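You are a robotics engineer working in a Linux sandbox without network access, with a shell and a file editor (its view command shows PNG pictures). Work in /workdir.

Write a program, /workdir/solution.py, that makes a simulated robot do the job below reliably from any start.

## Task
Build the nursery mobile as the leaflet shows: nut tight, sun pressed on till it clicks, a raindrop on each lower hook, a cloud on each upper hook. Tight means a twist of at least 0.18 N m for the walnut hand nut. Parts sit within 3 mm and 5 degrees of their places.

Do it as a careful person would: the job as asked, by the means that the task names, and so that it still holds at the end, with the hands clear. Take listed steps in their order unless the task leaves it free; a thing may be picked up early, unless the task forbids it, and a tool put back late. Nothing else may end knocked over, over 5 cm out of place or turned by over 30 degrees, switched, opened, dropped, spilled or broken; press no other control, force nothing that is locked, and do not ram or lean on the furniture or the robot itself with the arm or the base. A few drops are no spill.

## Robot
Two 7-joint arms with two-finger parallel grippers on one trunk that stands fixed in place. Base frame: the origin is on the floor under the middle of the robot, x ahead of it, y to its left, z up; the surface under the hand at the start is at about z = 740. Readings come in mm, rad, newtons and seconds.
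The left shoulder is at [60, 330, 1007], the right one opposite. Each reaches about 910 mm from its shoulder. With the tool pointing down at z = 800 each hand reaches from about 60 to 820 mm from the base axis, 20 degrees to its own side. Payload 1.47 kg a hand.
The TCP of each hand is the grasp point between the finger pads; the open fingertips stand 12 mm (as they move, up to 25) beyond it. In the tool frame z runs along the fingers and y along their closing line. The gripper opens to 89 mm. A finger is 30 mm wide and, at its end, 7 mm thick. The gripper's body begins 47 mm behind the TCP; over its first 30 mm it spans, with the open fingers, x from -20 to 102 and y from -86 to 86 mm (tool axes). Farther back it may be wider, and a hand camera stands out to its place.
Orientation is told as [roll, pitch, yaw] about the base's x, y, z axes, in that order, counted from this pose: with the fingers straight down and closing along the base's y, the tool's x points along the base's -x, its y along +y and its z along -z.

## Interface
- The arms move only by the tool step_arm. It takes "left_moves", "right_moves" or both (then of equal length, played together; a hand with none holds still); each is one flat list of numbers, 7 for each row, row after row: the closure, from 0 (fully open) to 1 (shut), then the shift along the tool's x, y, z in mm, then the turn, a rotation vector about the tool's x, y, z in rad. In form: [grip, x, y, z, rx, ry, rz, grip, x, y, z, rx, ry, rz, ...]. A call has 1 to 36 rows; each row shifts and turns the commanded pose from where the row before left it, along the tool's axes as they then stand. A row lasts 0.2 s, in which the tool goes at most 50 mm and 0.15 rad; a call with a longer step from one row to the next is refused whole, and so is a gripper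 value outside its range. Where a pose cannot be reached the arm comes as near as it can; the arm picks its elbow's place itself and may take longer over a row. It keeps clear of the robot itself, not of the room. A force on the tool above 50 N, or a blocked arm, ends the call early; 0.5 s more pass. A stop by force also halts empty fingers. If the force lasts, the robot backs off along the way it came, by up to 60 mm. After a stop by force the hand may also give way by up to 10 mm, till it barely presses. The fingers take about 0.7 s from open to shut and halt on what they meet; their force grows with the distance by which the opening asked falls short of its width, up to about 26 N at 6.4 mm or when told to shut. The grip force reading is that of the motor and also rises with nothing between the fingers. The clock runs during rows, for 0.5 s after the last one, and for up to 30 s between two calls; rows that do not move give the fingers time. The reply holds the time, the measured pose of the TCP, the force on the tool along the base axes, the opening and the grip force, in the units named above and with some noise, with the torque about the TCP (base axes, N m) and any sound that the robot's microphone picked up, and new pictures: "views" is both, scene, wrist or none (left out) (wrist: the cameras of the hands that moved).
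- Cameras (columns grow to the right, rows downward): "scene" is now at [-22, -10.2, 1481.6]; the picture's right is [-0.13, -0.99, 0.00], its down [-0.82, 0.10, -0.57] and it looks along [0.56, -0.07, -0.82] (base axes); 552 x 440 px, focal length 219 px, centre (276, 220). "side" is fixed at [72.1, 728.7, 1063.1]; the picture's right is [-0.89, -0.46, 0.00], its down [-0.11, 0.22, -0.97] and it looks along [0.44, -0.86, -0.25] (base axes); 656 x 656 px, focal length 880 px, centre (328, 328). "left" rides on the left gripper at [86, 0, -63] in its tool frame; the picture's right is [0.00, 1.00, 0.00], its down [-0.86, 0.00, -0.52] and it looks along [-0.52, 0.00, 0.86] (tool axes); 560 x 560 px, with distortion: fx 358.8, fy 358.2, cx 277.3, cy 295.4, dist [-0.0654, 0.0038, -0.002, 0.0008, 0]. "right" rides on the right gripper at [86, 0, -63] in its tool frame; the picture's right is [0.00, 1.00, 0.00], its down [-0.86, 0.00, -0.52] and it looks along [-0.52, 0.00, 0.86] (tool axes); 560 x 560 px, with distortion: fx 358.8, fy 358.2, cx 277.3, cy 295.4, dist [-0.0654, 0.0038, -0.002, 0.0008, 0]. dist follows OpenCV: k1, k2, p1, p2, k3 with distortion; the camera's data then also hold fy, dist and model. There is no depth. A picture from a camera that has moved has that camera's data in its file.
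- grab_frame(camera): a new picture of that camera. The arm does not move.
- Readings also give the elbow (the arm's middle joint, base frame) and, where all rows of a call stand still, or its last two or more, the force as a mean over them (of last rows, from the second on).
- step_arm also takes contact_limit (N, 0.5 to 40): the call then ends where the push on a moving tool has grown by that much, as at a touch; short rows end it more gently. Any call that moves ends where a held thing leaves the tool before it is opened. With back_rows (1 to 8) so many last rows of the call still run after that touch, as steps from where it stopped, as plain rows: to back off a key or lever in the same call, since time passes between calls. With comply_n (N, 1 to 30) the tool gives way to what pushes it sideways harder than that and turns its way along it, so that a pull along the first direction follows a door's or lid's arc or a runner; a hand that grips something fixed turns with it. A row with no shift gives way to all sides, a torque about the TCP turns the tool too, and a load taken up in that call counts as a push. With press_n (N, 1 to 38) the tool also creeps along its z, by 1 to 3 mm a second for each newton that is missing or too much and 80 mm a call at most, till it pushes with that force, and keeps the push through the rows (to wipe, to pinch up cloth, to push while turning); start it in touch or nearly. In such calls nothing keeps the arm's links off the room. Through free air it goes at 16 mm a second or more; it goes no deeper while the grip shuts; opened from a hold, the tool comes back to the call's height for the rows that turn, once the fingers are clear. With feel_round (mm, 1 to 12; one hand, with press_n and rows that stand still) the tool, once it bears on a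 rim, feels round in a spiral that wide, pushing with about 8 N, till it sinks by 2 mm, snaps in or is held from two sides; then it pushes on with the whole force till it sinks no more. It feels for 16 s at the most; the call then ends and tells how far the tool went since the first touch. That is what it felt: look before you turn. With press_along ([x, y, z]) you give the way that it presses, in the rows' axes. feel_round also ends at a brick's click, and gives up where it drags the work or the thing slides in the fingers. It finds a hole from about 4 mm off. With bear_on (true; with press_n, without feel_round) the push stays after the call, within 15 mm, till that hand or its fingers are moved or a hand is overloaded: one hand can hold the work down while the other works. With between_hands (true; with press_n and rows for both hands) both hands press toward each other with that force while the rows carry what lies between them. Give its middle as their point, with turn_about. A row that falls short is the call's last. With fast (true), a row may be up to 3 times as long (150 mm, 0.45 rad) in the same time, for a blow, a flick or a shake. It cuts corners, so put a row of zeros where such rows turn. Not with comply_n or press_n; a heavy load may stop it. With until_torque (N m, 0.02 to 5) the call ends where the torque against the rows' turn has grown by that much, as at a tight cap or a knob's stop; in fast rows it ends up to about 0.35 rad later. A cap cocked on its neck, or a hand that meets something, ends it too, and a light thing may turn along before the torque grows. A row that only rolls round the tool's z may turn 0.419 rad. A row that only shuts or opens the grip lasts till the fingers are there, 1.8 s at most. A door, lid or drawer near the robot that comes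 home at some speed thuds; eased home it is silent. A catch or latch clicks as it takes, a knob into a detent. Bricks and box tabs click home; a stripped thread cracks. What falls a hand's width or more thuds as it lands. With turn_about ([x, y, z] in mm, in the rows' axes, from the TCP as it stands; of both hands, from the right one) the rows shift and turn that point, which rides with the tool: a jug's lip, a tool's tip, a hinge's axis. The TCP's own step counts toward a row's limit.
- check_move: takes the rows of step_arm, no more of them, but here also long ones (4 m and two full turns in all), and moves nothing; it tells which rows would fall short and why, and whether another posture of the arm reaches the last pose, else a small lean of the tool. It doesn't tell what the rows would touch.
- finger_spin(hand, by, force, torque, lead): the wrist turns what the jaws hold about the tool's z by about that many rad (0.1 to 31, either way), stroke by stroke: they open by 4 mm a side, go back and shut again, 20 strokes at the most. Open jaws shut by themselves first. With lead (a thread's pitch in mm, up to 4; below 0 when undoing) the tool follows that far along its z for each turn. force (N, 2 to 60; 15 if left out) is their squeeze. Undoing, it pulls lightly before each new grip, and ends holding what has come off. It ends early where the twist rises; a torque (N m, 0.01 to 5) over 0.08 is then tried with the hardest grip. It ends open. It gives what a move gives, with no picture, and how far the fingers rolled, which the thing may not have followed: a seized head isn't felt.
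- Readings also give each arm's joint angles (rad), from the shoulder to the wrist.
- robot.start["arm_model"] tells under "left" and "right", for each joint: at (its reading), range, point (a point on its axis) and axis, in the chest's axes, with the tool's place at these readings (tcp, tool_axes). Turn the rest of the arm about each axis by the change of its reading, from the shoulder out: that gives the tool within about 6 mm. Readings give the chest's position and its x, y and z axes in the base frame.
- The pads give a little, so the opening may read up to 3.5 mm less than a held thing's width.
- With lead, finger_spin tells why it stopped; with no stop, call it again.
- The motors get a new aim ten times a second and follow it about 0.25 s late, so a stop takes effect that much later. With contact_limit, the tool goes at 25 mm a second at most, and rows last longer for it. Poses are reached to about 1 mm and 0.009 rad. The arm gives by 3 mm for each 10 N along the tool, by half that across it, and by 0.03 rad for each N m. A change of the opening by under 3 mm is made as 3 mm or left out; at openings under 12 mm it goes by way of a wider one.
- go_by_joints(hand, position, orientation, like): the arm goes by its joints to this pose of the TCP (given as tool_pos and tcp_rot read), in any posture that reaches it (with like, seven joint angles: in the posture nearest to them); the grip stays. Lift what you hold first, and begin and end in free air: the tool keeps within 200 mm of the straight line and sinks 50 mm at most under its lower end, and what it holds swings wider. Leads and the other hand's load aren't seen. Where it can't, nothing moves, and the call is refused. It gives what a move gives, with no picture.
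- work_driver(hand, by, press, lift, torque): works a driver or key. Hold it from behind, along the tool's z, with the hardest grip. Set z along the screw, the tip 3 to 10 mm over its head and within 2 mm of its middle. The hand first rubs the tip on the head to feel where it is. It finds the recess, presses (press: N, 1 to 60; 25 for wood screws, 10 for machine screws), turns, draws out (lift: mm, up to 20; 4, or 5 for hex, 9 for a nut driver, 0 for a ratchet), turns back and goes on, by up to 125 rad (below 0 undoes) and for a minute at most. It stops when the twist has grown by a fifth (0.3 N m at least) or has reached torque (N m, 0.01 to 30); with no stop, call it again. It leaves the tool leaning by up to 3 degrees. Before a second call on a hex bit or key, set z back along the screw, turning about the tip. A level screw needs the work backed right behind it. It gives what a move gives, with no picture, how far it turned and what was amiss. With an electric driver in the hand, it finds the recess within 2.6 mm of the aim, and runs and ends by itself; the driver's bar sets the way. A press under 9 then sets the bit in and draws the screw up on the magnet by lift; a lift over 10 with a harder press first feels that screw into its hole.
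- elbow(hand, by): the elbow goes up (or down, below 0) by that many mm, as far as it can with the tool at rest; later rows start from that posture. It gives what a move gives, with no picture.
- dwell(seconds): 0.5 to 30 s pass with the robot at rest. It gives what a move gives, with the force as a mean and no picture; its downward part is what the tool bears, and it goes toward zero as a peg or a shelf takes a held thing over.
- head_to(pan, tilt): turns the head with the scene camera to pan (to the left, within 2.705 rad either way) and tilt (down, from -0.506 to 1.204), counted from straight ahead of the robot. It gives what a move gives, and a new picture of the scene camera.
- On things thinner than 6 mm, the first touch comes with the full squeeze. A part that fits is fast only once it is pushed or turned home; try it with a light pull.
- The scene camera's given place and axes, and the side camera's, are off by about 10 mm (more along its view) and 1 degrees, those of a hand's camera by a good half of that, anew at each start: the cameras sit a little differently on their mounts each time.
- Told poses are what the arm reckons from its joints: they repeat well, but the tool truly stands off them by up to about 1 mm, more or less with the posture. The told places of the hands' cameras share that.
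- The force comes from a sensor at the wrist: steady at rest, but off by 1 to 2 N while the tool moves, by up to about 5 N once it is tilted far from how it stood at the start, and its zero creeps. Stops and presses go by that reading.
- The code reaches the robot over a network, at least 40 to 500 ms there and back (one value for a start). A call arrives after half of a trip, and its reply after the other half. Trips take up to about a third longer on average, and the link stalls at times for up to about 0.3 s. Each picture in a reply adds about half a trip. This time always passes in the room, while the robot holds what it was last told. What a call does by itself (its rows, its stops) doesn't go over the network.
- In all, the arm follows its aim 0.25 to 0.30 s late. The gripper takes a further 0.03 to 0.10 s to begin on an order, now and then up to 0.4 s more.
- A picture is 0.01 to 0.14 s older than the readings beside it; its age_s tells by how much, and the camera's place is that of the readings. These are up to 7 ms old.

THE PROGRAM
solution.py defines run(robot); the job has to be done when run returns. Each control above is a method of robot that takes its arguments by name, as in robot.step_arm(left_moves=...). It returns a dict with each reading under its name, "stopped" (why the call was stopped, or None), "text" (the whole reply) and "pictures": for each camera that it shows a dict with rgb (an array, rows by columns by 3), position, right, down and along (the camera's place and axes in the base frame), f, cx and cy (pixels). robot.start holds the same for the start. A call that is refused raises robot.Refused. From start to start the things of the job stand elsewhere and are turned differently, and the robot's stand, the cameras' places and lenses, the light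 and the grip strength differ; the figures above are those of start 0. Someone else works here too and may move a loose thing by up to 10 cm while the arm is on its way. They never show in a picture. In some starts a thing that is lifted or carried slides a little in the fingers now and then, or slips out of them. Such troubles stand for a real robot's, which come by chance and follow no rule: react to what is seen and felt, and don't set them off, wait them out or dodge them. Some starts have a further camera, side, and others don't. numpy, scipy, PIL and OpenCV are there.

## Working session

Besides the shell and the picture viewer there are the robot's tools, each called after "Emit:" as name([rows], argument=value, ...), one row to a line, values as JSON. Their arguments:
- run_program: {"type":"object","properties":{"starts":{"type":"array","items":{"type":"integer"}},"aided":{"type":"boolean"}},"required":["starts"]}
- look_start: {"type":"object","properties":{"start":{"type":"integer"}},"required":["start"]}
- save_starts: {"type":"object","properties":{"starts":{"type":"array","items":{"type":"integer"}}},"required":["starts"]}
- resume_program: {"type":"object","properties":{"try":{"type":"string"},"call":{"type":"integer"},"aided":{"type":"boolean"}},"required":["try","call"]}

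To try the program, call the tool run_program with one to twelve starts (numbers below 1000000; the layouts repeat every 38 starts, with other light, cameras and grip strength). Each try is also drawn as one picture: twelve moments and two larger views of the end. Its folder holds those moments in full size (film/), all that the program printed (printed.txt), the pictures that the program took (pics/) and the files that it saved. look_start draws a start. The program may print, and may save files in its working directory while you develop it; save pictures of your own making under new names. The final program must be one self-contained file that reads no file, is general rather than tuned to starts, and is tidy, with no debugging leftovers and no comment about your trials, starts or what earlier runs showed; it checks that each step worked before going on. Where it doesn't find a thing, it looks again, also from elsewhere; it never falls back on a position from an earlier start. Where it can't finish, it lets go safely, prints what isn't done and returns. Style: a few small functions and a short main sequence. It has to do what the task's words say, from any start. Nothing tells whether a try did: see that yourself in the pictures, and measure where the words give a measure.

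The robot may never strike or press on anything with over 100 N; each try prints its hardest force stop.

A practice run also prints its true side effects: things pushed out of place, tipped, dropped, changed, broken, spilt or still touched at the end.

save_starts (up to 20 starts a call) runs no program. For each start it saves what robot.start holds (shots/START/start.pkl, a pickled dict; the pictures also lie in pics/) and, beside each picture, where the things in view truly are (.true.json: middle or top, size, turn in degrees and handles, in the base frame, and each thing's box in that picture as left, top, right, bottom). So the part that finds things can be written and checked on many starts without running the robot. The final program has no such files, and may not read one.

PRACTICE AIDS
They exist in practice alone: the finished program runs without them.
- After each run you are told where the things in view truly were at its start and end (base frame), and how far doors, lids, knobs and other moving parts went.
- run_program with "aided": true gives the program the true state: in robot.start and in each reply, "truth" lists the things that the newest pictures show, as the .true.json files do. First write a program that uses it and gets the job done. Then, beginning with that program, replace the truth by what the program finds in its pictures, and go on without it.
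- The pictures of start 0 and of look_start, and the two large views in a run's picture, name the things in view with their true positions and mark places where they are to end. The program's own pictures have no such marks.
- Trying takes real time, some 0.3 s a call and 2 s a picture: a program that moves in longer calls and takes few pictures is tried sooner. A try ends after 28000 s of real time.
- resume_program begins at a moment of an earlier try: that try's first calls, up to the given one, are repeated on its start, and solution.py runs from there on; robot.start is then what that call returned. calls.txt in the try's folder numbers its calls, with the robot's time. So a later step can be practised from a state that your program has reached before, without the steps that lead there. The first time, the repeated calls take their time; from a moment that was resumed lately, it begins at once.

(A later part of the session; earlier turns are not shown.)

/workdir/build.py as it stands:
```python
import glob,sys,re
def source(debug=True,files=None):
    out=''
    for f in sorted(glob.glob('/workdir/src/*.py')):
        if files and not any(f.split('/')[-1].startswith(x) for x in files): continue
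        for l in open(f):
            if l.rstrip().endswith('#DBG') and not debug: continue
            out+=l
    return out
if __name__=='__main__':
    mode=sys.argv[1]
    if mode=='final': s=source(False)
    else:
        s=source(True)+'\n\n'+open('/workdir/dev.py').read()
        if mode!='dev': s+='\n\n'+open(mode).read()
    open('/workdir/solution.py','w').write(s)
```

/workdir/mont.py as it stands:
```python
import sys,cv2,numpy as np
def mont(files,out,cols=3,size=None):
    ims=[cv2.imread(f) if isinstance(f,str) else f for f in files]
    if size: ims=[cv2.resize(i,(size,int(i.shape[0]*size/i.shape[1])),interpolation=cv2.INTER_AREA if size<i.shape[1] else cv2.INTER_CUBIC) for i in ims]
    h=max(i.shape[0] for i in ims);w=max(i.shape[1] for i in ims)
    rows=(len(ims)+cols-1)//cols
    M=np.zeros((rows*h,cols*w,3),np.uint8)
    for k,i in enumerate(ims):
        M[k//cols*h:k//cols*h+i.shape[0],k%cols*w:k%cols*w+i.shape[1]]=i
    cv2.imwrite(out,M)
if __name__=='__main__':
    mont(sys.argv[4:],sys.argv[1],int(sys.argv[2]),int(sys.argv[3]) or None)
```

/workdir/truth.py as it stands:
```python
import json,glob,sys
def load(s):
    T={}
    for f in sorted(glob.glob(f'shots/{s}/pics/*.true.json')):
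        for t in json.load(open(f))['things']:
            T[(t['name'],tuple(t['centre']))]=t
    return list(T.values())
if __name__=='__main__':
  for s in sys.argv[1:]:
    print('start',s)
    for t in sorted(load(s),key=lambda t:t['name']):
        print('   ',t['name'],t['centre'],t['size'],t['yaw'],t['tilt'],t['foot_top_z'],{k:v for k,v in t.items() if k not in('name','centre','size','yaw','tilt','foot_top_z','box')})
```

```bash
cd /workdir; cat fake.py; cat off.py; ls; ls runs | tail -30
```

```text
import build,sys,pickle,time,os,traceback
exec(build.source()+open('dev.py').read())
from truth import load
S0=pickle.load(open('shots/0/start.pkl','rb'))
VERB=os.environ.get('V')
OUT=[]
def note(*a):
    OUT.append(' '.join(fmt(x) for x in a))
    if VERB: print(OUT[-1])
def record(*a,**k): pass
class Fake:
    Refused=KeyError
    def __init__(s):
        s.start=S0; s.ch={a:Chain(S0['arm_model'][a],np.array(S0['chest position'])) for a in('left','right')}
        s.q={a:np.array(S0[a+'_joint angles']) for a in s.ch}; s.T={a:s.ch[a].forward(s.q[a])[0][0] for a in s.ch}; s.g={a:89 for a in s.ch}; s.n=0
    def reply(s,stopped=None):
        r=dict(stopped=stopped,text='rose to the torque',heard='snap' if s.press else None,time=0); s.n+=1; s.press=False
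        for a in s.ch:
            r[a+'_tool_pos']=s.T[a][:3,3]; r[a+'_tcp_rot']=Rotation.from_matrix((s.T[a]@DOWN)[:3,:3]).as_euler('xyz'); r[a+'_joint angles']=s.q[a]; r[a+'_wrist_force']=[0,0,0]
            r[a+'_finger_gap']=s.g[a]
        return r
    press=False
    def go_by_joints(s,hand,position,orientation,like):
        s.q[hand]=np.array(like); s.T[hand]=s.ch[hand].forward(s.q[hand])[0][0]; return s.reply()
    def finger_spin(s,hand,**k): s.T[hand]=pose(z=-7)@s.T[hand]; return s.reply()
    def step_arm(s,**k):
        a='left' if 'left_moves' in k else 'right'; rows=np.reshape(k[a+'_moves'],(-1,7)); s.press='press_n' in k
        for r in rows: s.T[a]=s.T[a]@nudged(np.eye(4),r[1:])[0]
        s.g[a]=89*(1-rows[-1,0])
        if s.g[a]==0 and s.width: s.g[a]=s.width
        q=s.ch[a].solve(s.T[a])[0]
        if np.isnan(q).any(): note('UNREACHABLE',a,s.T[a][:3,3])
        else: s.q[a]=q
        return s.reply('as much as was asked' if k.get('contact_limit')==3. and s.g[a]<1 else None)
    width=0
def setup(cell,s):
    T=load(s)
    b=np.array([t for t in T if t['name']=='mobile post'][0]['centre'][:2])-[118,107]
    cell.frame=cell.base.pose=pose(*b,747,-.024); cell.holder.pose=pose(*(b+[118,107]),747,-.024)
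    for t in T:
        k=NAMES[t['name']]; p=next(p for p in cell.parts if p.kind is k and p.pose is None)
        p.pose=pose(*t['centre'][:2],t['foot_top_z'][0],np.radians(t['yaw']))
        if k is SMALL_CROSS: p.pose[2,3]=747
        if t['tilt']>45:
            p.pose=pose(*t['centre'],np.radians((t['yaw']+90)%180-90))@pose(roll=np.radians(t['tilt']))@pose(z=-HALF[k])
        elif t['tilt']>3: p.pose[2,3]=747
    for a in cell.arms: a.swing(a.chain.solve(a.rest)[0])
def find_base(cell): setup(cell,START)
def survey(cell):
    left, right = cell.arms; P=[p.pose for p in cell.parts]
    for p in cell.parts: p.pose=None
    for arm,x,y in [(right, 50, -120), (right, 50, -320), (right, -120, -320), (right, -120, -120),(left, -120, 60), (left, -100, 230), (left, 80, 230), (left, 50, 40)]:
        cell.look_at((cell.frame @ pose(x , y ))[:3, 3], 330, arm)
    for p,w in zip(cell.parts,P): p.pose=w
def check_hold(*a): pass
def learn_hold(*a): pass
def track(*a): pass
def ease_over(arm,rim): arm.glide(rim)
def confirm(*a): pass
def refit(part,views): return part.pose,1.
Arm.look=lambda s:None
def begin(cell,step,arguments): note('===',step.__name__,*[getattr(a,'name',a) for a in arguments])
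def watched(r): return r
_pick=pick
def pick(cell,plan):
    R.width=plan.grip.width; _pick(cell,plan); R.width=0
def attempt(cell,step,*a):
    begin(cell,step,a)
    try: step(cell,*a)
    except Trouble as e:
        note('TROUBLE',step.__name__,*[getattr(x,'name',x) for x in a],e)
        if os.environ.get('P'):
            for p in list(PLANS)[-2:]: print('PLAN',p[0],p[1].round(),round(p[2]),p[3],p[4].round().tolist(),p[5].round())
        if step is not hang: raise
        for arm in cell.arms: arm.load=None; arm.trail=[]; arm.swing(arm.chain.solve(arm.rest)[0])
for START in (range(int(sys.argv[1]),int(sys.argv[2])) if len(sys.argv)>2 else [int(sys.argv[1])]):
    OUT.clear(); R=Fake(); t0=time.time()
    try: run(R)
    except Exception: traceback.print_exc()
    W=[float(o.split('worth ')[1].split()[0]) for o in OUT if o.startswith('pick')]
    print(START,'calls',R.n,'picks',len(W),'low',sorted(W)[:4],'%.0fs'%(time.time()-t0),[o for o in OUT if 'TROUBLE' in o or 'no way' in o or 'UNREACH' in o],flush=True)
import build,pickle,glob,time,sys
from mont import mont
exec(build.source()+open('/workdir/dev.py').read())
QUIET=[]
def note(*a):
    if a[0] not in QUIET: print(' '.join(fmt(x) for x in a))
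def unpack(v):
    pic=dict(v['pic'],rgb=cv2.imdecode(v['pic']['png'],1)); return View(pic,v['tool'],v['mount'],v['gap'])
M=pickle.load(open('/workdir/mounts.pkl','rb'))
S0=pickle.load(open('/workdir/shots/0/start.pkl','rb'))
class Rb: start=S0
np.set_printoptions(precision=2,suppress=True,linewidth=170)
def draw(v,sights_poses,box=None,f=3,pad=18,out=None):
    P=[]
    for sh,T in sights_poses:
        s,o,seen=v.outline(sh,T[None]); P.append(np.c_[s[0],unit(o[0])][seen[0]])
    P=np.vstack(P)
    if box is None:
        if not len(P): return np.zeros((out or 100,out or 100,3),np.uint8)
        c=(P[:,:2].min(0)+P[:,:2].max(0))/2; h=min(279,np.ptp(P[:,:2],axis=0).max()/2+pad); c=np.clip(c,h,559-h); box=np.r_[c-h,c+h].astype(int)
    if out: f=out/(box[2]-box[0])
    im=cv2.resize(np.ascontiguousarray(v.picture['rgb'][box[1]:box[3],box[0]:box[2],::-1]),None,fx=f,fy=f,interpolation=cv2.INTER_CUBIC)
    for x,y,nx,ny in P:
        a=(np.array([x,y])-box[:2]+.5)*f-.5; t=np.array([-ny,nx])*3
        cv2.line(im,tuple(((a-t)*16).astype(int).tolist()),tuple(((a+t)*16).astype(int).tolist()),(255,0,255),1,cv2.LINE_AA,4)
    return cv2.resize(im,(out,out)) if out else im
def label(im,t): cv2.putText(im,t,(3,12),0,.42,(0,0,255),1); return im
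LOGS=sorted(glob.glob('/workdir/runs/02[01]*/log.pkl'))
__pycache__
ba0.py
build.py
cal0.pkl
cal0.py
cal1.py
cal2.py
cal2_cam.pkl
cal2_tool.pkl
cams.pkl
collect.py
dev.py
ed.py
fake.py
hdr.py
kin0.py
lay.py
lib0.py
mont.py
mounts.pkl
off.py
p1.py
pics
r1.py
r2.py
r3.py
r4.py
r5.py
r6.py
rec_000_hold.pkl
rec_000_learn.pkl
rect.py
runs
shots
show.py
solution.py
src
start0
t1.py
t10.py
t11.py
t12.py
t13.py
t14.py
t15.py
t16.py
t17.py
t18.py
t2.py
t3.py
t4.py
t5.py
t5s.sh
t6.py
t7.py
t8.py
t9.py
truth.py
v
vis0.py
x
024_start0
025_start0
026_start12
027_start0
028_start27
028_start35
029_start0
029_start39
029_start41
029_start42
029_start43
029_start45
029_start52
029_start57
029_start58
029_start59
030_start39
031_start10
031_start11
031_start13
031_start14
031_start15
031_start16
031_start3
031_start5
031_start6
031_start7
031_start8
031_start9
032_start39
```

View /workdir/start0/pics/000_side.png

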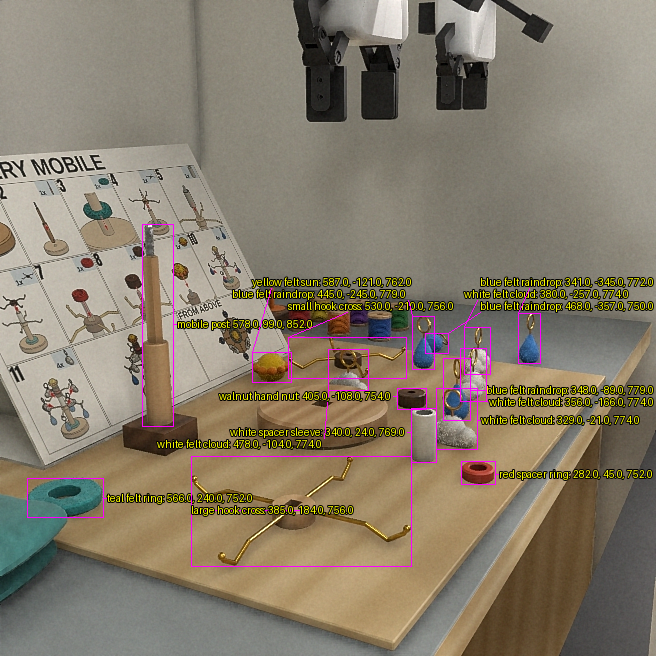

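```bash
cd /workdir; for d in runs/029_start*; do echo == $d; grep -h " hold " $d/notes.txt | awk '{ $1="";print}' | python3 -c "
import sys,re
for l in sys.stdin:
    m=re.search(r'hold (.*?) ([\d.]+) ([\d.]+) slid ([\d.]+) \[(.*?)\] ?(.*)',l)
    if not m: print(l); continue
    q0,q1=float(m[3]),float(m[4])
    e=re.search(r'e\[(.*?)\]',m[6]); big=e and max(abs(float(x)) for x in e[1].split())>2.5
    if q1>q0+.05 or q0<.5 or big: print(l.strip()[:170])
"; done
```

```text
== runs/029_start0
141s hold raindrop 0.00 0.00 slid 0.00 [0. 0. 0. 0. 0. 0.] TRUE e[-0.6 0.8 79.9] yaw 0 tilt 0/0
363s hold teal ring 57.00 0.06 slid 0.60 [ 0.5 0.3 -2.6 -0. -15.2 0. ] TRUE e[ 0.5 1.2 -2.3] yaw 0 tilt 0/20
567s hold red ring 0.00 0.03 slid 0.03 [0. 0. 0. 0. 0. 0.] TRUE e[177.7 -53.3 275.9] yaw 0 tilt 0/0
628s hold red ring 25.90 0.34 slid 0.68 [-0.2 -0. -2. -0. 0.1 -0. ] TRUE e[-0.7 -0.3 -1.8] yaw 0 tilt 0/0
962s hold raindrop 19.60 0.12 slid 0.41 [-0.1 0.3 -0.1 -0. 2.6 -0. ] TRUE e[1.6 1.2 1. ] yaw 3 tilt 0/4
1028s hold raindrop 0.00 0.02 slid 0.02 [ 2.1 -0.2 -0.5 0. 0.3 -0. ] TRUE e[ 1.1 80.7 78.8] yaw -39 tilt 3/0
1085s hold raindrop 19.60 0.45 slid 0.49 [-0.4 0.3 0.8 -0. -0.6 -0. ] TRUE e[1.1 0.1 1.6] yaw 4 tilt 0/4
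1359s hold cloud 2.40 0.66 slid 0.79 [-0.9 -0.1 -1.5 -0.1 -0.4 -0. ] TRUE e[ 1.1 -0.9 -0.5] yaw -0 tilt 3/3
== runs/029_start39
142s hold post 9.90 0.51 slid 0.51 [ 1.2 0.1 0.8 -0. 0.4 0. ] TRUE e[-0.6 -0.8 3.3] yaw -0 tilt 0/0
315s hold teal ring 54.70 0.53 slid 0.80 [ 1.2 -0.1 0.5 -0.1 0.1 0. ] TRUE e[-1.5 0.3 1.3] yaw 0 tilt 0/1
344s hold teal ring 54.70 0.43 slid 0.72 [ 0.2 -0. 0. -0. -4.5 0. ] TRUE e[-0.2 0.1 -0.1] yaw 0 tilt 0/6
1013s hold raindrop 0.00 0.00 slid 0.00 [0. 0. 0. 0. 0. 0.] TRUE e[ -13.3 -14.7 -104. ] yaw -55 tilt 3/5
1109s hold cloud 2.30 0.71 slid 0.77 [ 3.7 0.1 -4.8 -0. 8.1 -0. ] TRUE e[-0.4 0.2 0.6] yaw 0 tilt 3/4
1173s hold cloud 0.00 0.08 slid 0.12 [-4.5 0. -7.7 -0. 4.7 -0. ] TRUE e[49. 5.8 66. ] yaw 74 tilt 3/0
1273s hold cloud 40.70 0.34 slid 0.33 [-0.8 -0. 0.5 0. 0. 0. ] TRUE e[-0.9 -0.2 -1.6] yaw 3 tilt 0/0
== runs/029_start41
349s hold teal ring 54.30 0.69 slid 0.76 [ 0. 0. 0.6 -0. 0.4 0. ] TRUE e[ 0.7 -1. 1. ] yaw 0 tilt 0/1
380s hold teal ring 54.30 0.62 slid 0.75 [ 0.4 0. -0.3 -0.1 1.9 0. ] TRUE e[ 0.6 -0.9 0.5] yaw 0 tilt 0/2
554s hold red ring 26.00 0.47 slid 0.66 [-0.8 0.1 -1.2 -0. -0.7 0. ] TRUE e[-0.5 -0.7 -1.9] yaw 0 tilt 0/0
986s hold sun 36.40 0.55 slid 0.81 [ 2.4 -0.3 0.7 -0. 6.9 -0. ] TRUE e[-0.6 0.3 0. ] yaw -2 tilt 0/0
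== runs/029_start42
324s hold teal ring 55.60 0.08 slid 0.36 [-0.4 0. 10. 0. -1.9 -0. ] TRUE e[-0.3 -0.7 -3.6] yaw 0 tilt 0/29
565s hold red ring 27.20 0.60 slid 0.67 [-0.3 0. 1.6 -0. 5.9 -0. ] TRUE e[-1.4 0.1 -1.2] yaw 0 tilt 0/1
== runs/029_start43
264s hold teal ring 55.00 0.48 slid 0.79 [-1.1 0. 2.5 0. 0.9 -0. ] TRUE e[-2. 2.2 1. ] yaw 0 tilt 0/0
297s hold teal ring 55.80 0.12 slid 0.32 [-4.1 0. 13.7 0. -0.7 -0. ] TRUE e[-3. 2.3 -6.3] yaw 0 tilt 0/27
== runs/029_start45
179s hold post 9.90 0.52 slid 0.60 [ 2.3 0.2 1.4 -0.1 1.1 -0. ] TRUE e[-1.2 0.7 1.3] yaw 0 tilt 0/0
944s hold sun 37.60 0.66 slid 0.73 [ 3. -0.5 -2.6 0. 1.8 -0. ] TRUE e[-0.5 -0.4 0.3] yaw 1 tilt 0/0
1206s hold raindrop 0.00 0.00 slid 0.00 [0. 0. 0. 0. 0. 0.] TRUE e[ 85.7 0.1 -11.3] yaw 14 tilt 3/2
1274s hold raindrop 19.10 0.05 slid 0.21 [ 2.6 0.6 -3.2 -0. -9.1 0. ] TRUE e[ 2.1 -3. 2. ] yaw -21 tilt 0/10
== runs/029_start52
418s hold teal ring 55.20 0.58 slid 0.77 [-0.8 -0.1 1.8 0. 0.7 -0. ] TRUE e[-1. 0.7 0.8] yaw 0 tilt 0/1
459s hold teal ring 56.30 0.14 slid 0.46 [-3.1 0.1 11.1 0. -0.1 0. ] TRUE e[-2.6 0.9 -3.9] yaw 0 tilt 0/23
== runs/029_start57
422s hold teal ring 55.20 0.35 slid 0.77 [ 0.6 -0.1 2. -0.1 0.2 0. ] TRUE e[2.1 0.4 2.2] yaw 0 tilt 0/1
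461s hold teal ring 54.70 0.49 slid 0.62 [-1.2 -0.1 1.2 -0.1 1.3 0. ] TRUE e[ 1.1 0.7 -0.2] yaw 0 tilt 1/3
556s hold sleeve 20.50 0.09 slid 0.62 [-0.3 0.1 -4.2 0. -0.3 0. ] TRUE e[ 2.3 -0.3 -3.9] yaw 0 tilt 0/0
611s hold small cross 34.00 0.03 slid 0.74 [ 0. -0. -6.6 -0. -0.2 0.1] TRUE e[-0.4 0. -6.1] yaw -0 tilt 0/0
1311s hold raindrop 0.00 0.00 slid 0.14 [-5.7 -0.1 -2.1 0. -1. -0. ] TRUE e[37.3 51.6 -1.1] yaw -59 tilt 3/0
1471s hold cloud 40.70 0.02 slid 0.04 [-0.5 0. -2. 0. 0. -0. ] TRUE e[-251.3 61.3 263.6] yaw 57 tilt 0/0
== runs/029_start58
290s hold teal ring 54.30 0.53 slid 0.80 [-0.6 0.1 1.9 -0. 0.9 0. ] TRUE e[0.2 0.2 1. ] yaw 0 tilt 0/0
324s hold teal ring 56.40 0.12 slid 0.71 [ -0.4 0.2 -5.5 0. -15.7 -0. ] TRUE e[-0.7 -1.6 -3.9] yaw 0 tilt 0/21
350s hold teal ring 54.30 0.01 slid 0.69 [-2.3 -0.1 3.9 -0.1 11.1 -0. ] TRUE e[1.3 2.1 1.2] yaw 0 tilt 16/6
== runs/029_start59
316s hold teal ring 54.40 0.70 slid 0.76 [-0. 0. 0.4 -0. 0.2 0. ] TRUE e[-0.6 0.1 0.1] yaw 0 tilt 0/0
```

```bash
cd /workdir; for s in 0 39 41 42 43 45 52 57 58 59; do echo == $s; awk '/STEP.*stack teal/{f=1} /STEP.*make_room/{if(f) exit} f' runs/029_start$s/notes.txt | grep -v "identify\|POSTURE\|^[0-9]* [0-9]*s    " | grep "seen\|shut\|learn\|hold\|track\|eased\|confirm\|TROUBLE" | cut -c1-150 | tail -9; done
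```

```text
== 0
164 313s   seen 0.78 [566.6 240.2 747.1] [ 0.8 1.  0. -0.  0. -0. ] TRUE e[0.6 0.2 0.1] yaw 0 tilt 0/0
167 319s   shut 54.90 [-0.2 -0.5 1.2] [ 0.1 0. -0.4 -0. -0.1 0. ]
168 320s   learn 0.48 0.73 [-0.8 -0.1 -0. -0. -0.  0. ] TRUE e[0.4 0.3 0.7] yaw 0 tilt 0/1
174 332s hold teal ring 54.90 0.61 slid 0.58 [-0.7 -0.1 1.6 0.  0.9 -0. ] TRUE e[-0.3 0.8 1.1] yaw 0 tilt 0/1
174 332s track post 0.48 [460.1 -8.8 751.3] [ 0. -0.4 0.3 -0. -0. -0. ]
202 363s hold teal ring 57.00 0.06 slid 0.60 [ 0.5  0.3 -2.6 -0. -15.2  0. ] TRUE e[ 0.5 1.2 -2.3] yaw 0 tilt 0/20
202 363s eased [ 0.2 -2.1 -6.6 15.2 -0.6 -0.1]
221 391s confirm teal ring 0.71 [-0.6 2. -0.2 -1.3 0.1 -0. ] TRUE e[ 0.1 -0.8 -0. ] yaw 0 tilt 0/0
== 39
165 291s confirm teal ring 0.84 [ 0.3 -0.9 -0.3 -0.7 -0.8 -0. ] TRUE e[-0.1 0.3 0. ] yaw 0 tilt 0/0
170 297s   seen 0.74 [231.4 105. 746.9] [ 0.5 -0.3 -0.1 -0.  0. -0. ] TRUE e[ 0.4 0. -0.1] yaw 0 tilt 0/0
173 303s   shut 54.70 [-0.3 0.7 -0.1] [ 0.1 -0. -0.1 -0. -0.4 -0. ]
174 304s   learn 0.82 0.84 [-0.9 0.1 -0. -0.  0.1 0. ] TRUE e[0.6 0.9 0.6] yaw 0 tilt 0/1
180 315s hold teal ring 54.70 0.53 slid 0.80 [ 1.2 -0.1 0.5 -0.1 0.1 0. ] TRUE e[-1.5 0.3 1.3] yaw 0 tilt 0/1
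180 315s track post 0.45 [409.7 42.2 750.9] [-0.4 0.7 -0.1 -0.  0.  0. ]
208 344s hold teal ring 54.70 0.43 slid 0.72 [ 0.2 -0.  0. -0. -4.5 0. ] TRUE e[-0.2 0.1 -0.1] yaw 0 tilt 0/6
208 344s eased [ 1.3 -0.2 -10.2  3.3  3.2  0.1]
213 356s confirm teal ring 0.70 [-0.8 1. -0.3 -1. -1.  0. ] TRUE e[-0.3 0.2 -0. ] yaw 0 tilt 0/0
== 41
170 319s confirm teal ring 0.85 [ 1.3 0.2 -0.3 -0.5 -0.6 -0. ] TRUE e[-0.7 1.  0. ] yaw 0 tilt 0/0
176 328s   seen 0.61 [ 272. -175.3 747.3] [-0.3 -2.2 0.3 0.  0.  0. ] TRUE e[-1. -1.3 0.3] yaw 0 tilt 0/0
179 334s   shut 54.30 [-0.5 1.1 0.1] [ 0.1 0. -0.4 -0.  0.2 0. ]
180 335s   learn 0.66 0.69 [ 0. -0.1 -0. -0.  0.  0. ] TRUE e[-1.3 -0.2 0.4] yaw 0 tilt 0/0
187 349s hold teal ring 54.30 0.69 slid 0.76 [ 0.  0.  0.6 -0.  0.4 0. ] TRUE e[ 0.7 -1.  1. ] yaw 0 tilt 0/1
187 349s track post 0.52 [460.2 91. 751.4] [ 1.2 -2.  0.4 -0. -0. -0. ]
216 380s hold teal ring 54.30 0.62 slid 0.75 [ 0.4 0. -0.3 -0.1 1.9 0. ] TRUE e[ 0.6 -0.9 0.5] yaw 0 tilt 0/2
216 380s eased [ 0.8 -1. -9.5 -0.6 -1.7 0. ]
220 393s confirm teal ring 0.67 [-1.9 1.1 -0.3 -0.4 -1.5 0. ] TRUE e[ 1.2 -1. -0. ] yaw 0 tilt 0/0
== 42
133 274s   shut 54.80 [ 0.1 -0.2 0.4] [ 0.2 -0.  0.5 0. -0.1 -0. ]
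134 275s   learn 0.53 0.65 [-0.4 0.1 -0.  0. -0. -0. ] TRUE e[0.6 0.6 0.1] yaw 0 tilt 0/0
140 288s hold teal ring 54.80 0.69 slid 0.74 [-0.8 0.  1.6 0.  0.7 -0. ] TRUE e[-0.1 1.4 0.1] yaw 0 tilt 0/0
140 288s track post 0.53 [460.6 -14.1 750. ] [ 0.5 -6.4 -1.  0.  0. -0. ]
169 324s hold teal ring 55.60 0.08 slid 0.36 [-0.4 0. 10.  0. -1.9 -0. ] TRUE e[-0.3 -0.7 -3.6] yaw 0 tilt 0/29
169 324s eased [ 0.2  5.9 -16.1  2.  -0.1  0.1]
203 370s confirm teal ring 0.00 [0. 0. 0. 0. 0. 0.] TRUE e[ 0.6 -3.1 -72. ] yaw 0 tilt 0/28
206 375s confirm teal ring 0.14 [-0.3 1.8 0. -0. -0.  0. ] TRUE e[ 0.6 -3.1 -72. ] yaw 0 tilt 0/28
211 384s confirm teal ring 0.43 [ 0.  2.7 0. -0. -0. -0. ] TRUE e[ 0.6 -3.1 -72. ] yaw 0 tilt 0/28
== 43
133 250s   shut 55.00 [-0.1 0. -1. ] [-0.1 -0.  0.3 0. -0.1 -0. ]
134 251s   learn 0.31 0.53 [-1.  0.1 0.  0. -0.1 -0. ] TRUE e[1.1 2.2 0.6] yaw 0 tilt 0/0
141 264s hold teal ring 55.00 0.48 slid 0.79 [-1.1 0.  2.5 0.  0.9 -0. ] TRUE e[-2.  2.2 1. ] yaw 0 tilt 0/0
141 264s track post 0.50 [410.1 41.8 751.5] [ 0.2 -0.4 0.5 0.  0.  0. ]
170 297s hold teal ring 55.80 0.12 slid 0.32 [-4.1 0. 13.7 0. -0.7 -0. ] TRUE e[-3.  2.3 -6.3] yaw 0 tilt 0/27
170 297s eased [ -8.2  9.2 -18.1  0.9  0.4 -0.1]
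216 352s confirm teal ring 0.00 [0. 0. 0. 0. 0. 0.] TRUE e[ 0.1  2.8 -72. ] yaw 0 tilt 0/29
219 357s confirm teal ring 0.22 [ 5.3 -1.9 0.  0.  0. -0. ] TRUE e[ 0.1  2.8 -72. ] yaw 0 tilt 0/29
223 364s confirm teal ring 0.33 [-1. -3.6 0. -0.  0.  0. ] TRUE e[ 0.1  2.8 -72. ] yaw 0 tilt 0/29
== 45
141 255s TROUBLE the right hand was held up
168 299s   seen 0.86 [519.3 191.2 747.1] [-0.  0.1 0.1 0.  0. -0. ] TRUE e[3.3 2.2 0.1] yaw 0 tilt 0/0
171 305s   shut 55.10 [-0.2 1.2 2.3] [-0.2 0. -0.6 -0. -0.1 0. ]
172 305s   learn 0.82 0.82 [ 0.  0. -0. -0.  0.1 0. ] TRUE e[2. 1.2 1.7] yaw 0 tilt 0/0
177 315s hold teal ring 54.80 0.80 slid 0.81 [-0.3 -0.1 0.6 -0. -0.1 0. ] TRUE e[-2.4 -0.2 1. ] yaw 0 tilt 0/0
177 315s track post 0.50 [409.9 -57.2 752.7] [-0.7 -0.3 1.7 -0. -0.  0. ]
205 344s hold teal ring 54.80 0.64 slid 0.66 [-0.3 -0.1 0.6 0. -1.3 -0. ] TRUE e[-1.5 0.5 0.9] yaw 0 tilt 0/2
205 344s eased [ -0.4 -0.3 -10.1  0.1 -0.2  0.1]
210 357s confirm teal ring 0.71 [-1.2 -0.4 -0.2 0.4 -1.  0. ] TRUE e[-1.1 -0.2 -0. ] yaw 0 tilt 0/0
== 52
211 459s hold teal ring 56.30 0.14 slid 0.46 [-3.1 0.1 11.1 0. -0.1 0. ] TRUE e[-2.6 0.9 -3.9] yaw 0 tilt 0/23
211 459s eased [ -8.4  3.6 -15.4  0.  0.2 -0.1]
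242 506s confirm teal ring 0.00 [0. 0. 0. 0. 0. 0.] TRUE e[ -1.9  1. -72. ] yaw 0 tilt 0/27
245 512s confirm teal ring 0.17 [ 5. -4.2 0. -0. -0. -0. ] TRUE e[ -1.9  1. -72. ] yaw 0 tilt 0/27
249 520s confirm teal ring 0.26 [-1.3 5.2 0. -0.  0. -0. ] TRUE e[ -1.9  1. -72. ] yaw 0 tilt 0/27
249 520s TROUBLE the teal ring did not stay in its place
309 647s TROUBLE no teal ring is to be seen
374 793s TROUBLE no teal ring is to be seen
374 793s GAVE UP no teal ring is to be seen
== 57
183 388s confirm teal ring 0.83 [ 0.3 -1.3 -0.3 -0.4 -1.  0. ] TRUE e[0. 0.7 0. ] yaw 0 tilt 0/0
189 397s   seen 0.75 [332.9 165.3 746.8] [-0.1 -0.4 -0.2 -0.  0.  0. ] TRUE e[-0.1 0.3 -0.2] yaw 0 tilt 0/0
192 404s   shut 55.20 [ 0.5 -0.5 1.4] [-0. -0. -0.5 -0.  0.2 -0. ]
193 405s   learn 0.80 0.83 [-0.1 0.1 -0.  0.  0.1 0. ] TRUE e[0.6 0.6 0.1] yaw 0 tilt 0/1
200 422s hold teal ring 55.20 0.35 slid 0.77 [ 0.6 -0.1 2. -0.1 0.2 0. ] TRUE e[2.1 0.4 2.2] yaw 0 tilt 0/1
200 422s track post 0.52 [511.5 42.6 751. ] [-0.1 0.3 -0. -0. -0.  0. ]
229 461s hold teal ring 54.70 0.49 slid 0.62 [-1.2 -0.1 1.2 -0.1 1.3 0. ] TRUE e[ 1.1 0.7 -0.2] yaw 0 tilt 1/3
229 461s eased [ -1.  -0.4 -10.4 -0.  -1.6 -0.4]
233 474s confirm teal ring 0.69 [ 0.2 -0.8 -0.4 0.6 -1.7 0. ] TRUE e[ 1.5 0.6 -0. ] yaw 0 tilt 0/0
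== 58
141 272s   shut 54.80 [-0.4 -1.  0. ] [-0.2 0. -0.8 0. -0.1 -0. ]
142 273s   learn 0.29 0.34 [-1.  0.1 0. -0. -0.1 0. ] TRUE e[0.5 0.3 0.9] yaw 0 tilt 0/0
150 290s hold teal ring 54.30 0.53 slid 0.80 [-0.6 0.1 1.9 -0.  0.9 0. ] TRUE e[0.2 0.2 1. ] yaw 0 tilt 0/0
150 290s track post 0.48 [610.1 42. 751.5] [-0.3 -0.3 0.5 0.  0.  0. ]
179 324s hold teal ring 56.40 0.12 slid 0.71 [ -0.4  0.2 -5.5  0. -15.7 -0. ] TRUE e[-0.7 -1.6 -3.9] yaw 0 tilt 0/21
179 324s eased [ 1.6  3.2 -4.4 -14.6  6.5  0.1]
207 350s hold teal ring 54.30 0.01 slid 0.69 [-2.3 -0.1 3.9 -0.1 11.1 -0. ] TRUE e[1.3 2.1 1.2] yaw 0 tilt 16/6
207 350s eased [ -2.3 -3.9 -11.1 10.4 -3.9 -0.1]
211 362s confirm teal ring 0.69 [ 0.3 -0.6 -0.2 1.4 -0.5 0. ] TRUE e[ 0.1 -0. -0. ] yaw 0 tilt 0/0
== 59
135 252s TROUBLE the left hand was held up
160 296s   seen 0.79 [457.7 285.9 746.8] [ 0.9 0.9 -0.1 -0.  0.  0. ] TRUE e[ 0.7 0.9 -0.2] yaw 0 tilt 0/0
163 303s   shut 54.40 [ 0.  0.5 -0.4] [ 0. -0.  0.5 -0.  0.1 -0. ]
164 304s   learn 0.55 0.61 [ 0.1 -0.  0.  0.  0. -0. ] TRUE e[ 0.4 -0.4 0. ] yaw 0 tilt 0/0
171 316s hold teal ring 54.40 0.70 slid 0.76 [-0.  0.  0.4 -0.  0.2 0. ] TRUE e[-0.6 0.1 0.1] yaw 0 tilt 0/0
171 316s track post 0.50 [410.  42.5 750.6] [-0.2 0.4 -0.4 0. -0.  0. ]
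200 348s hold teal ring 54.40 0.60 slid 0.63 [-0.1 0.  0.4 -0.  0.9 0. ] TRUE e[-0.7 0.2 0.2] yaw 0 tilt 0/1
200 348s eased [ -0.6 -0.3 -10.8  0.2 -0.1  0. ]
204 361s confirm teal ring 0.67 [-0.7 0.4 -0.4 -0.9 -1.2 0. ] TRUE e[-0.  0.5 -0. ] yaw 0 tilt 0/0
```

```bash
cd /workdir; cat runs/029_start*/notes.txt | python3 -c "
import sys,re,collections
C=collections.defaultdict(list)
for l in sys.stdin:
    m=re.search(r's (confirm|track) (.*?) ([\d.]+) \[',l)
    if m: C[m[1],m[2]].append(float(m[3]))
    m=re.search(r's pick (.*?) (left|right)',l)
    if m: k=m[1]
    m=re.search(r's +seen ([\d.]+)',l)
    if m: C['seen',k].append(float(m[1]))
    m=re.search(r's hold (.*?) [\d.]+ ([\d.]+) slid ([\d.]+)',l)
    if m: C['hold',m[1]].append(max(float(m[3]),float(m[2])))
for k in sorted(C): v=sorted(C[k]); print(k,len(v),v[:9],v[len(v)//2])
"; grep -h "spin\|steady" runs/029_start{39,41,58}/notes.txt | cut -c1-420; grep -h "TROUBLE" runs/029_start*/notes.txt | cut -d' ' -f3- | sort | uniq -c
```

```text
('confirm', 'cloud') 26 [0.45, 0.45, 0.5, 0.5, 0.51, 0.53, 0.55, 0.55, 0.56] 0.58
('confirm', 'large cross') 9 [0.7, 0.71, 0.72, 0.72, 0.74, 0.74, 0.76, 0.77, 0.78] 0.74
('confirm', 'nut') 11 [0.46, 0.46, 0.49, 0.5, 0.52, 0.54, 0.54, 0.61, 0.64] 0.54
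('confirm', 'post') 10 [0.48, 0.51, 0.54, 0.54, 0.56, 0.56, 0.56, 0.57, 0.57] 0.56
('confirm', 'raindrop') 37 [0.53, 0.55, 0.59, 0.6, 0.6, 0.61, 0.61, 0.61, 0.61] 0.66
('confirm', 'red ring') 10 [0.64, 0.65, 0.66, 0.66, 0.66, 0.67, 0.71, 0.74, 0.74] 0.67
('confirm', 'sleeve') 9 [0.58, 0.6, 0.6, 0.6, 0.61, 0.62, 0.62, 0.62, 0.62] 0.61
('confirm', 'small cross') 9 [0.6, 0.65, 0.66, 0.67, 0.67, 0.73, 0.74, 0.76, 0.77] 0.67
('confirm', 'sun') 11 [0.56, 0.62, 0.63, 0.65, 0.66, 0.66, 0.69, 0.71, 0.73] 0.66
('confirm', 'teal ring') 20 [0.0, 0.0, 0.0, 0.14, 0.17, 0.22, 0.26, 0.33, 0.43] 0.67
('hold', 'cloud') 29 [0.04, 0.12, 0.34, 0.67, 0.72, 0.75, 0.75, 0.76, 0.77] 0.78
('hold', 'large cross') 9 [0.8, 0.8, 0.8, 0.83, 0.85, 0.85, 0.85, 0.86, 0.87] 0.85
('hold', 'nut') 11 [0.71, 0.73, 0.74, 0.77, 0.77, 0.77, 0.78, 0.8, 0.81] 0.77
('hold', 'post') 10 [0.51, 0.51, 0.52, 0.53, 0.57, 0.58, 0.6, 0.6, 0.6] 0.58
('hold', 'raindrop') 47 [0.0, 0.0, 0.0, 0.02, 0.14, 0.21, 0.41, 0.49, 0.62] 0.88
('hold', 'red ring') 11 [0.03, 0.66, 0.67, 0.68, 0.69, 0.75, 0.77, 0.79, 0.79] 0.75
('hold', 'sleeve') 9 [0.62, 0.62, 0.64, 0.65, 0.66, 0.67, 0.68, 0.72, 0.76] 0.66
('hold', 'small cross') 9 [0.53, 0.73, 0.74, 0.76, 0.78, 0.83, 0.84, 0.86, 0.88] 0.78
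('hold', 'sun') 14 [0.7, 0.73, 0.73, 0.81, 0.82, 0.83, 0.83, 0.86, 0.87] 0.86
('hold', 'teal ring') 25 [0.32, 0.36, 0.46, 0.6, 0.61, 0.62, 0.63, 0.66, 0.68] 0.72
('seen', 'cloud') 29 [0.62, 0.68, 0.73, 0.74, 0.74, 0.75, 0.76, 0.77, 0.78] 0.8
('seen', 'large cross') 10 [0.06, 0.88, 0.89, 0.89, 0.89, 0.89, 0.89, 0.89, 0.9] 0.89
('seen', 'nut') 11 [0.7, 0.78, 0.84, 0.85, 0.86, 0.86, 0.86, 0.86, 0.86] 0.86
('seen', 'post') 10 [0.64, 0.64, 0.65, 0.65, 0.65, 0.66, 0.66, 0.67, 0.67] 0.66
('seen', 'raindrop') 48 [0.49, 0.55, 0.59, 0.6, 0.75, 0.79, 0.8, 0.8, 0.8] 0.85
('seen', 'red ring') 11 [0.88, 0.89, 0.9, 0.9, 0.91, 0.91, 0.91, 0.92, 0.92] 0.91
('seen', 'sleeve') 9 [0.78, 0.79, 0.8, 0.8, 0.82, 0.84, 0.85, 0.87, 0.88] 0.82
('seen', 'small cross') 9 [0.78, 0.86, 0.87, 0.87, 0.87, 0.88, 0.89, 0.89, 0.9] 0.87
('seen', 'sun') 14 [0.7, 0.7, 0.7, 0.71, 0.72, 0.73, 0.74, 0.74, 0.75] 0.74
('seen', 'teal ring') 22 [0.6, 0.61, 0.69, 0.73, 0.74, 0.75, 0.78, 0.78, 0.79] 0.86
('track', 'base') 10 [0.69, 0.77, 0.77, 0.77, 0.79, 0.79, 0.79, 0.8, 0.8] 0.79
('track', 'large cross') 30 [0.77, 0.77, 0.78, 0.79, 0.79, 0.79, 0.79, 0.8, 0.81] 0.83
('track', 'nut') 23 [0.5, 0.52, 0.52, 0.53, 0.54, 0.54, 0.55, 0.55, 0.56] 0.57
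('track', 'post') 67 [0.36, 0.41, 0.41, 0.41, 0.42, 0.43, 0.45, 0.45, 0.45] 0.59
('track', 'small cross') 24 [0.7, 0.76, 0.76, 0.8, 0.81, 0.82, 0.82, 0.82, 0.82] 0.82
389 659s steady left [455.9 86. 799.4] [-6.7 8.3 24.9]
397 733s spin [409.2 42.5 962.5] time: 732.8 [fingers rolled: 18.326]
398 792s spin [408.7 40.9 961.1] time: 792.2 [fingers rolled: 15.708]
399 826s STOP finger_spin the twist at the wrist rose to the torque asked for
399 826s spin [410.  40. 959.2] time: 826.0 [fingers rolled: 4.171 stopped: the twist at the wrist rose to the torque asked for]
336 622s steady left [504.6 134.8 799.4] [-6.9 6.3 26. ]
343 698s spin [459.7 90.9 961.9] time: 698.1 [fingers rolled: 18.5]
344 759s spin [457.8 90.3 959.3] time: 758.9 [fingers rolled: 15.533]
345 793s STOP finger_spin the twist at the wrist rose to the torque asked for
345 793s spin [458.6 89.5 960.9] time: 793.0 [fingers rolled: 4.154 stopped: the twist at the wrist rose to the torque asked for]
373 845s steady left [505.2 134.5 799.5] [-6.9 6.4 25.8]
380 870s STOP finger_spin the twist at the wrist rose to the torque asked for
380 870s spin [461.7 89.6 961.3] time: 870.1 [fingers rolled: 0.017 stopped: the twist at the wrist rose to the torque asked for]
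408 920s steady left [507. 132.4 799.5] [-7.4 6.6 28. ]
415 945s STOP finger_spin the twist at the wrist rose to the torque asked for
415 945s spin [462.6 90.3 962.2] time: 944.9 [fingers rolled: 0.035 stopped: the twist at the wrist rose to the torque asked for]
329 612s steady right [569.8 87.8 799.1] [-10.8 -3.7 24.8]
336 687s spin [612.9 43.1 962.5] time: 687.0 [fingers rolled: 18.675]
337 747s spin [614.4 45.7 961. ] time: 746.9 [fingers rolled: 15.708]
338 780s STOP finger_spin the twist at the wrist rose to the torque asked for
338 780s spin [614.  45.9 961.3] time: 779.9 [fingers rolled: 3.316 stopped: the twist at the wrist rose to the torque asked for]
367 837s steady right [573.6 89.3 799. ] [-8.5 -2.3 25.8]
374 863s STOP finger_spin the twist at the wrist rose to the torque asked for
374 863s spin [618.  46. 961.5] time: 862.7 [fingers rolled: 0.175 stopped: the twist at the wrist rose to the torque asked for]
403 918s steady right [578.  90.4 799.1] [-11.7 -3.7 24.3]
410 943s STOP finger_spin the twist at the wrist rose to the torque asked for
410 943s spin [619.4 45.5 962.4] time: 942.6 [fingers rolled: 0.192 stopped: the twist at the wrist rose to the torque asked for]
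      4 TROUBLE no free way for the left arm
      1 TROUBLE no free way for the right arm
      2 TROUBLE no teal ring is to be seen
      2 TROUBLE the cloud is not in the hand
      1 TROUBLE the large cross is not where it was
      6 TROUBLE the left hand was held up
     20 TROUBLE the nut is stuck before its seat
      6 TROUBLE the raindrop is not in the hand
      1 TROUBLE the red ring is not in the hand
      3 TROUBLE the right hand was held up
      1 TROUBLE the sun did not click
      3 TROUBLE the sun does not go in
      1 TROUBLE the teal ring did not stay in its place
      8 TROUBLE there is no room to take the raindrop
```

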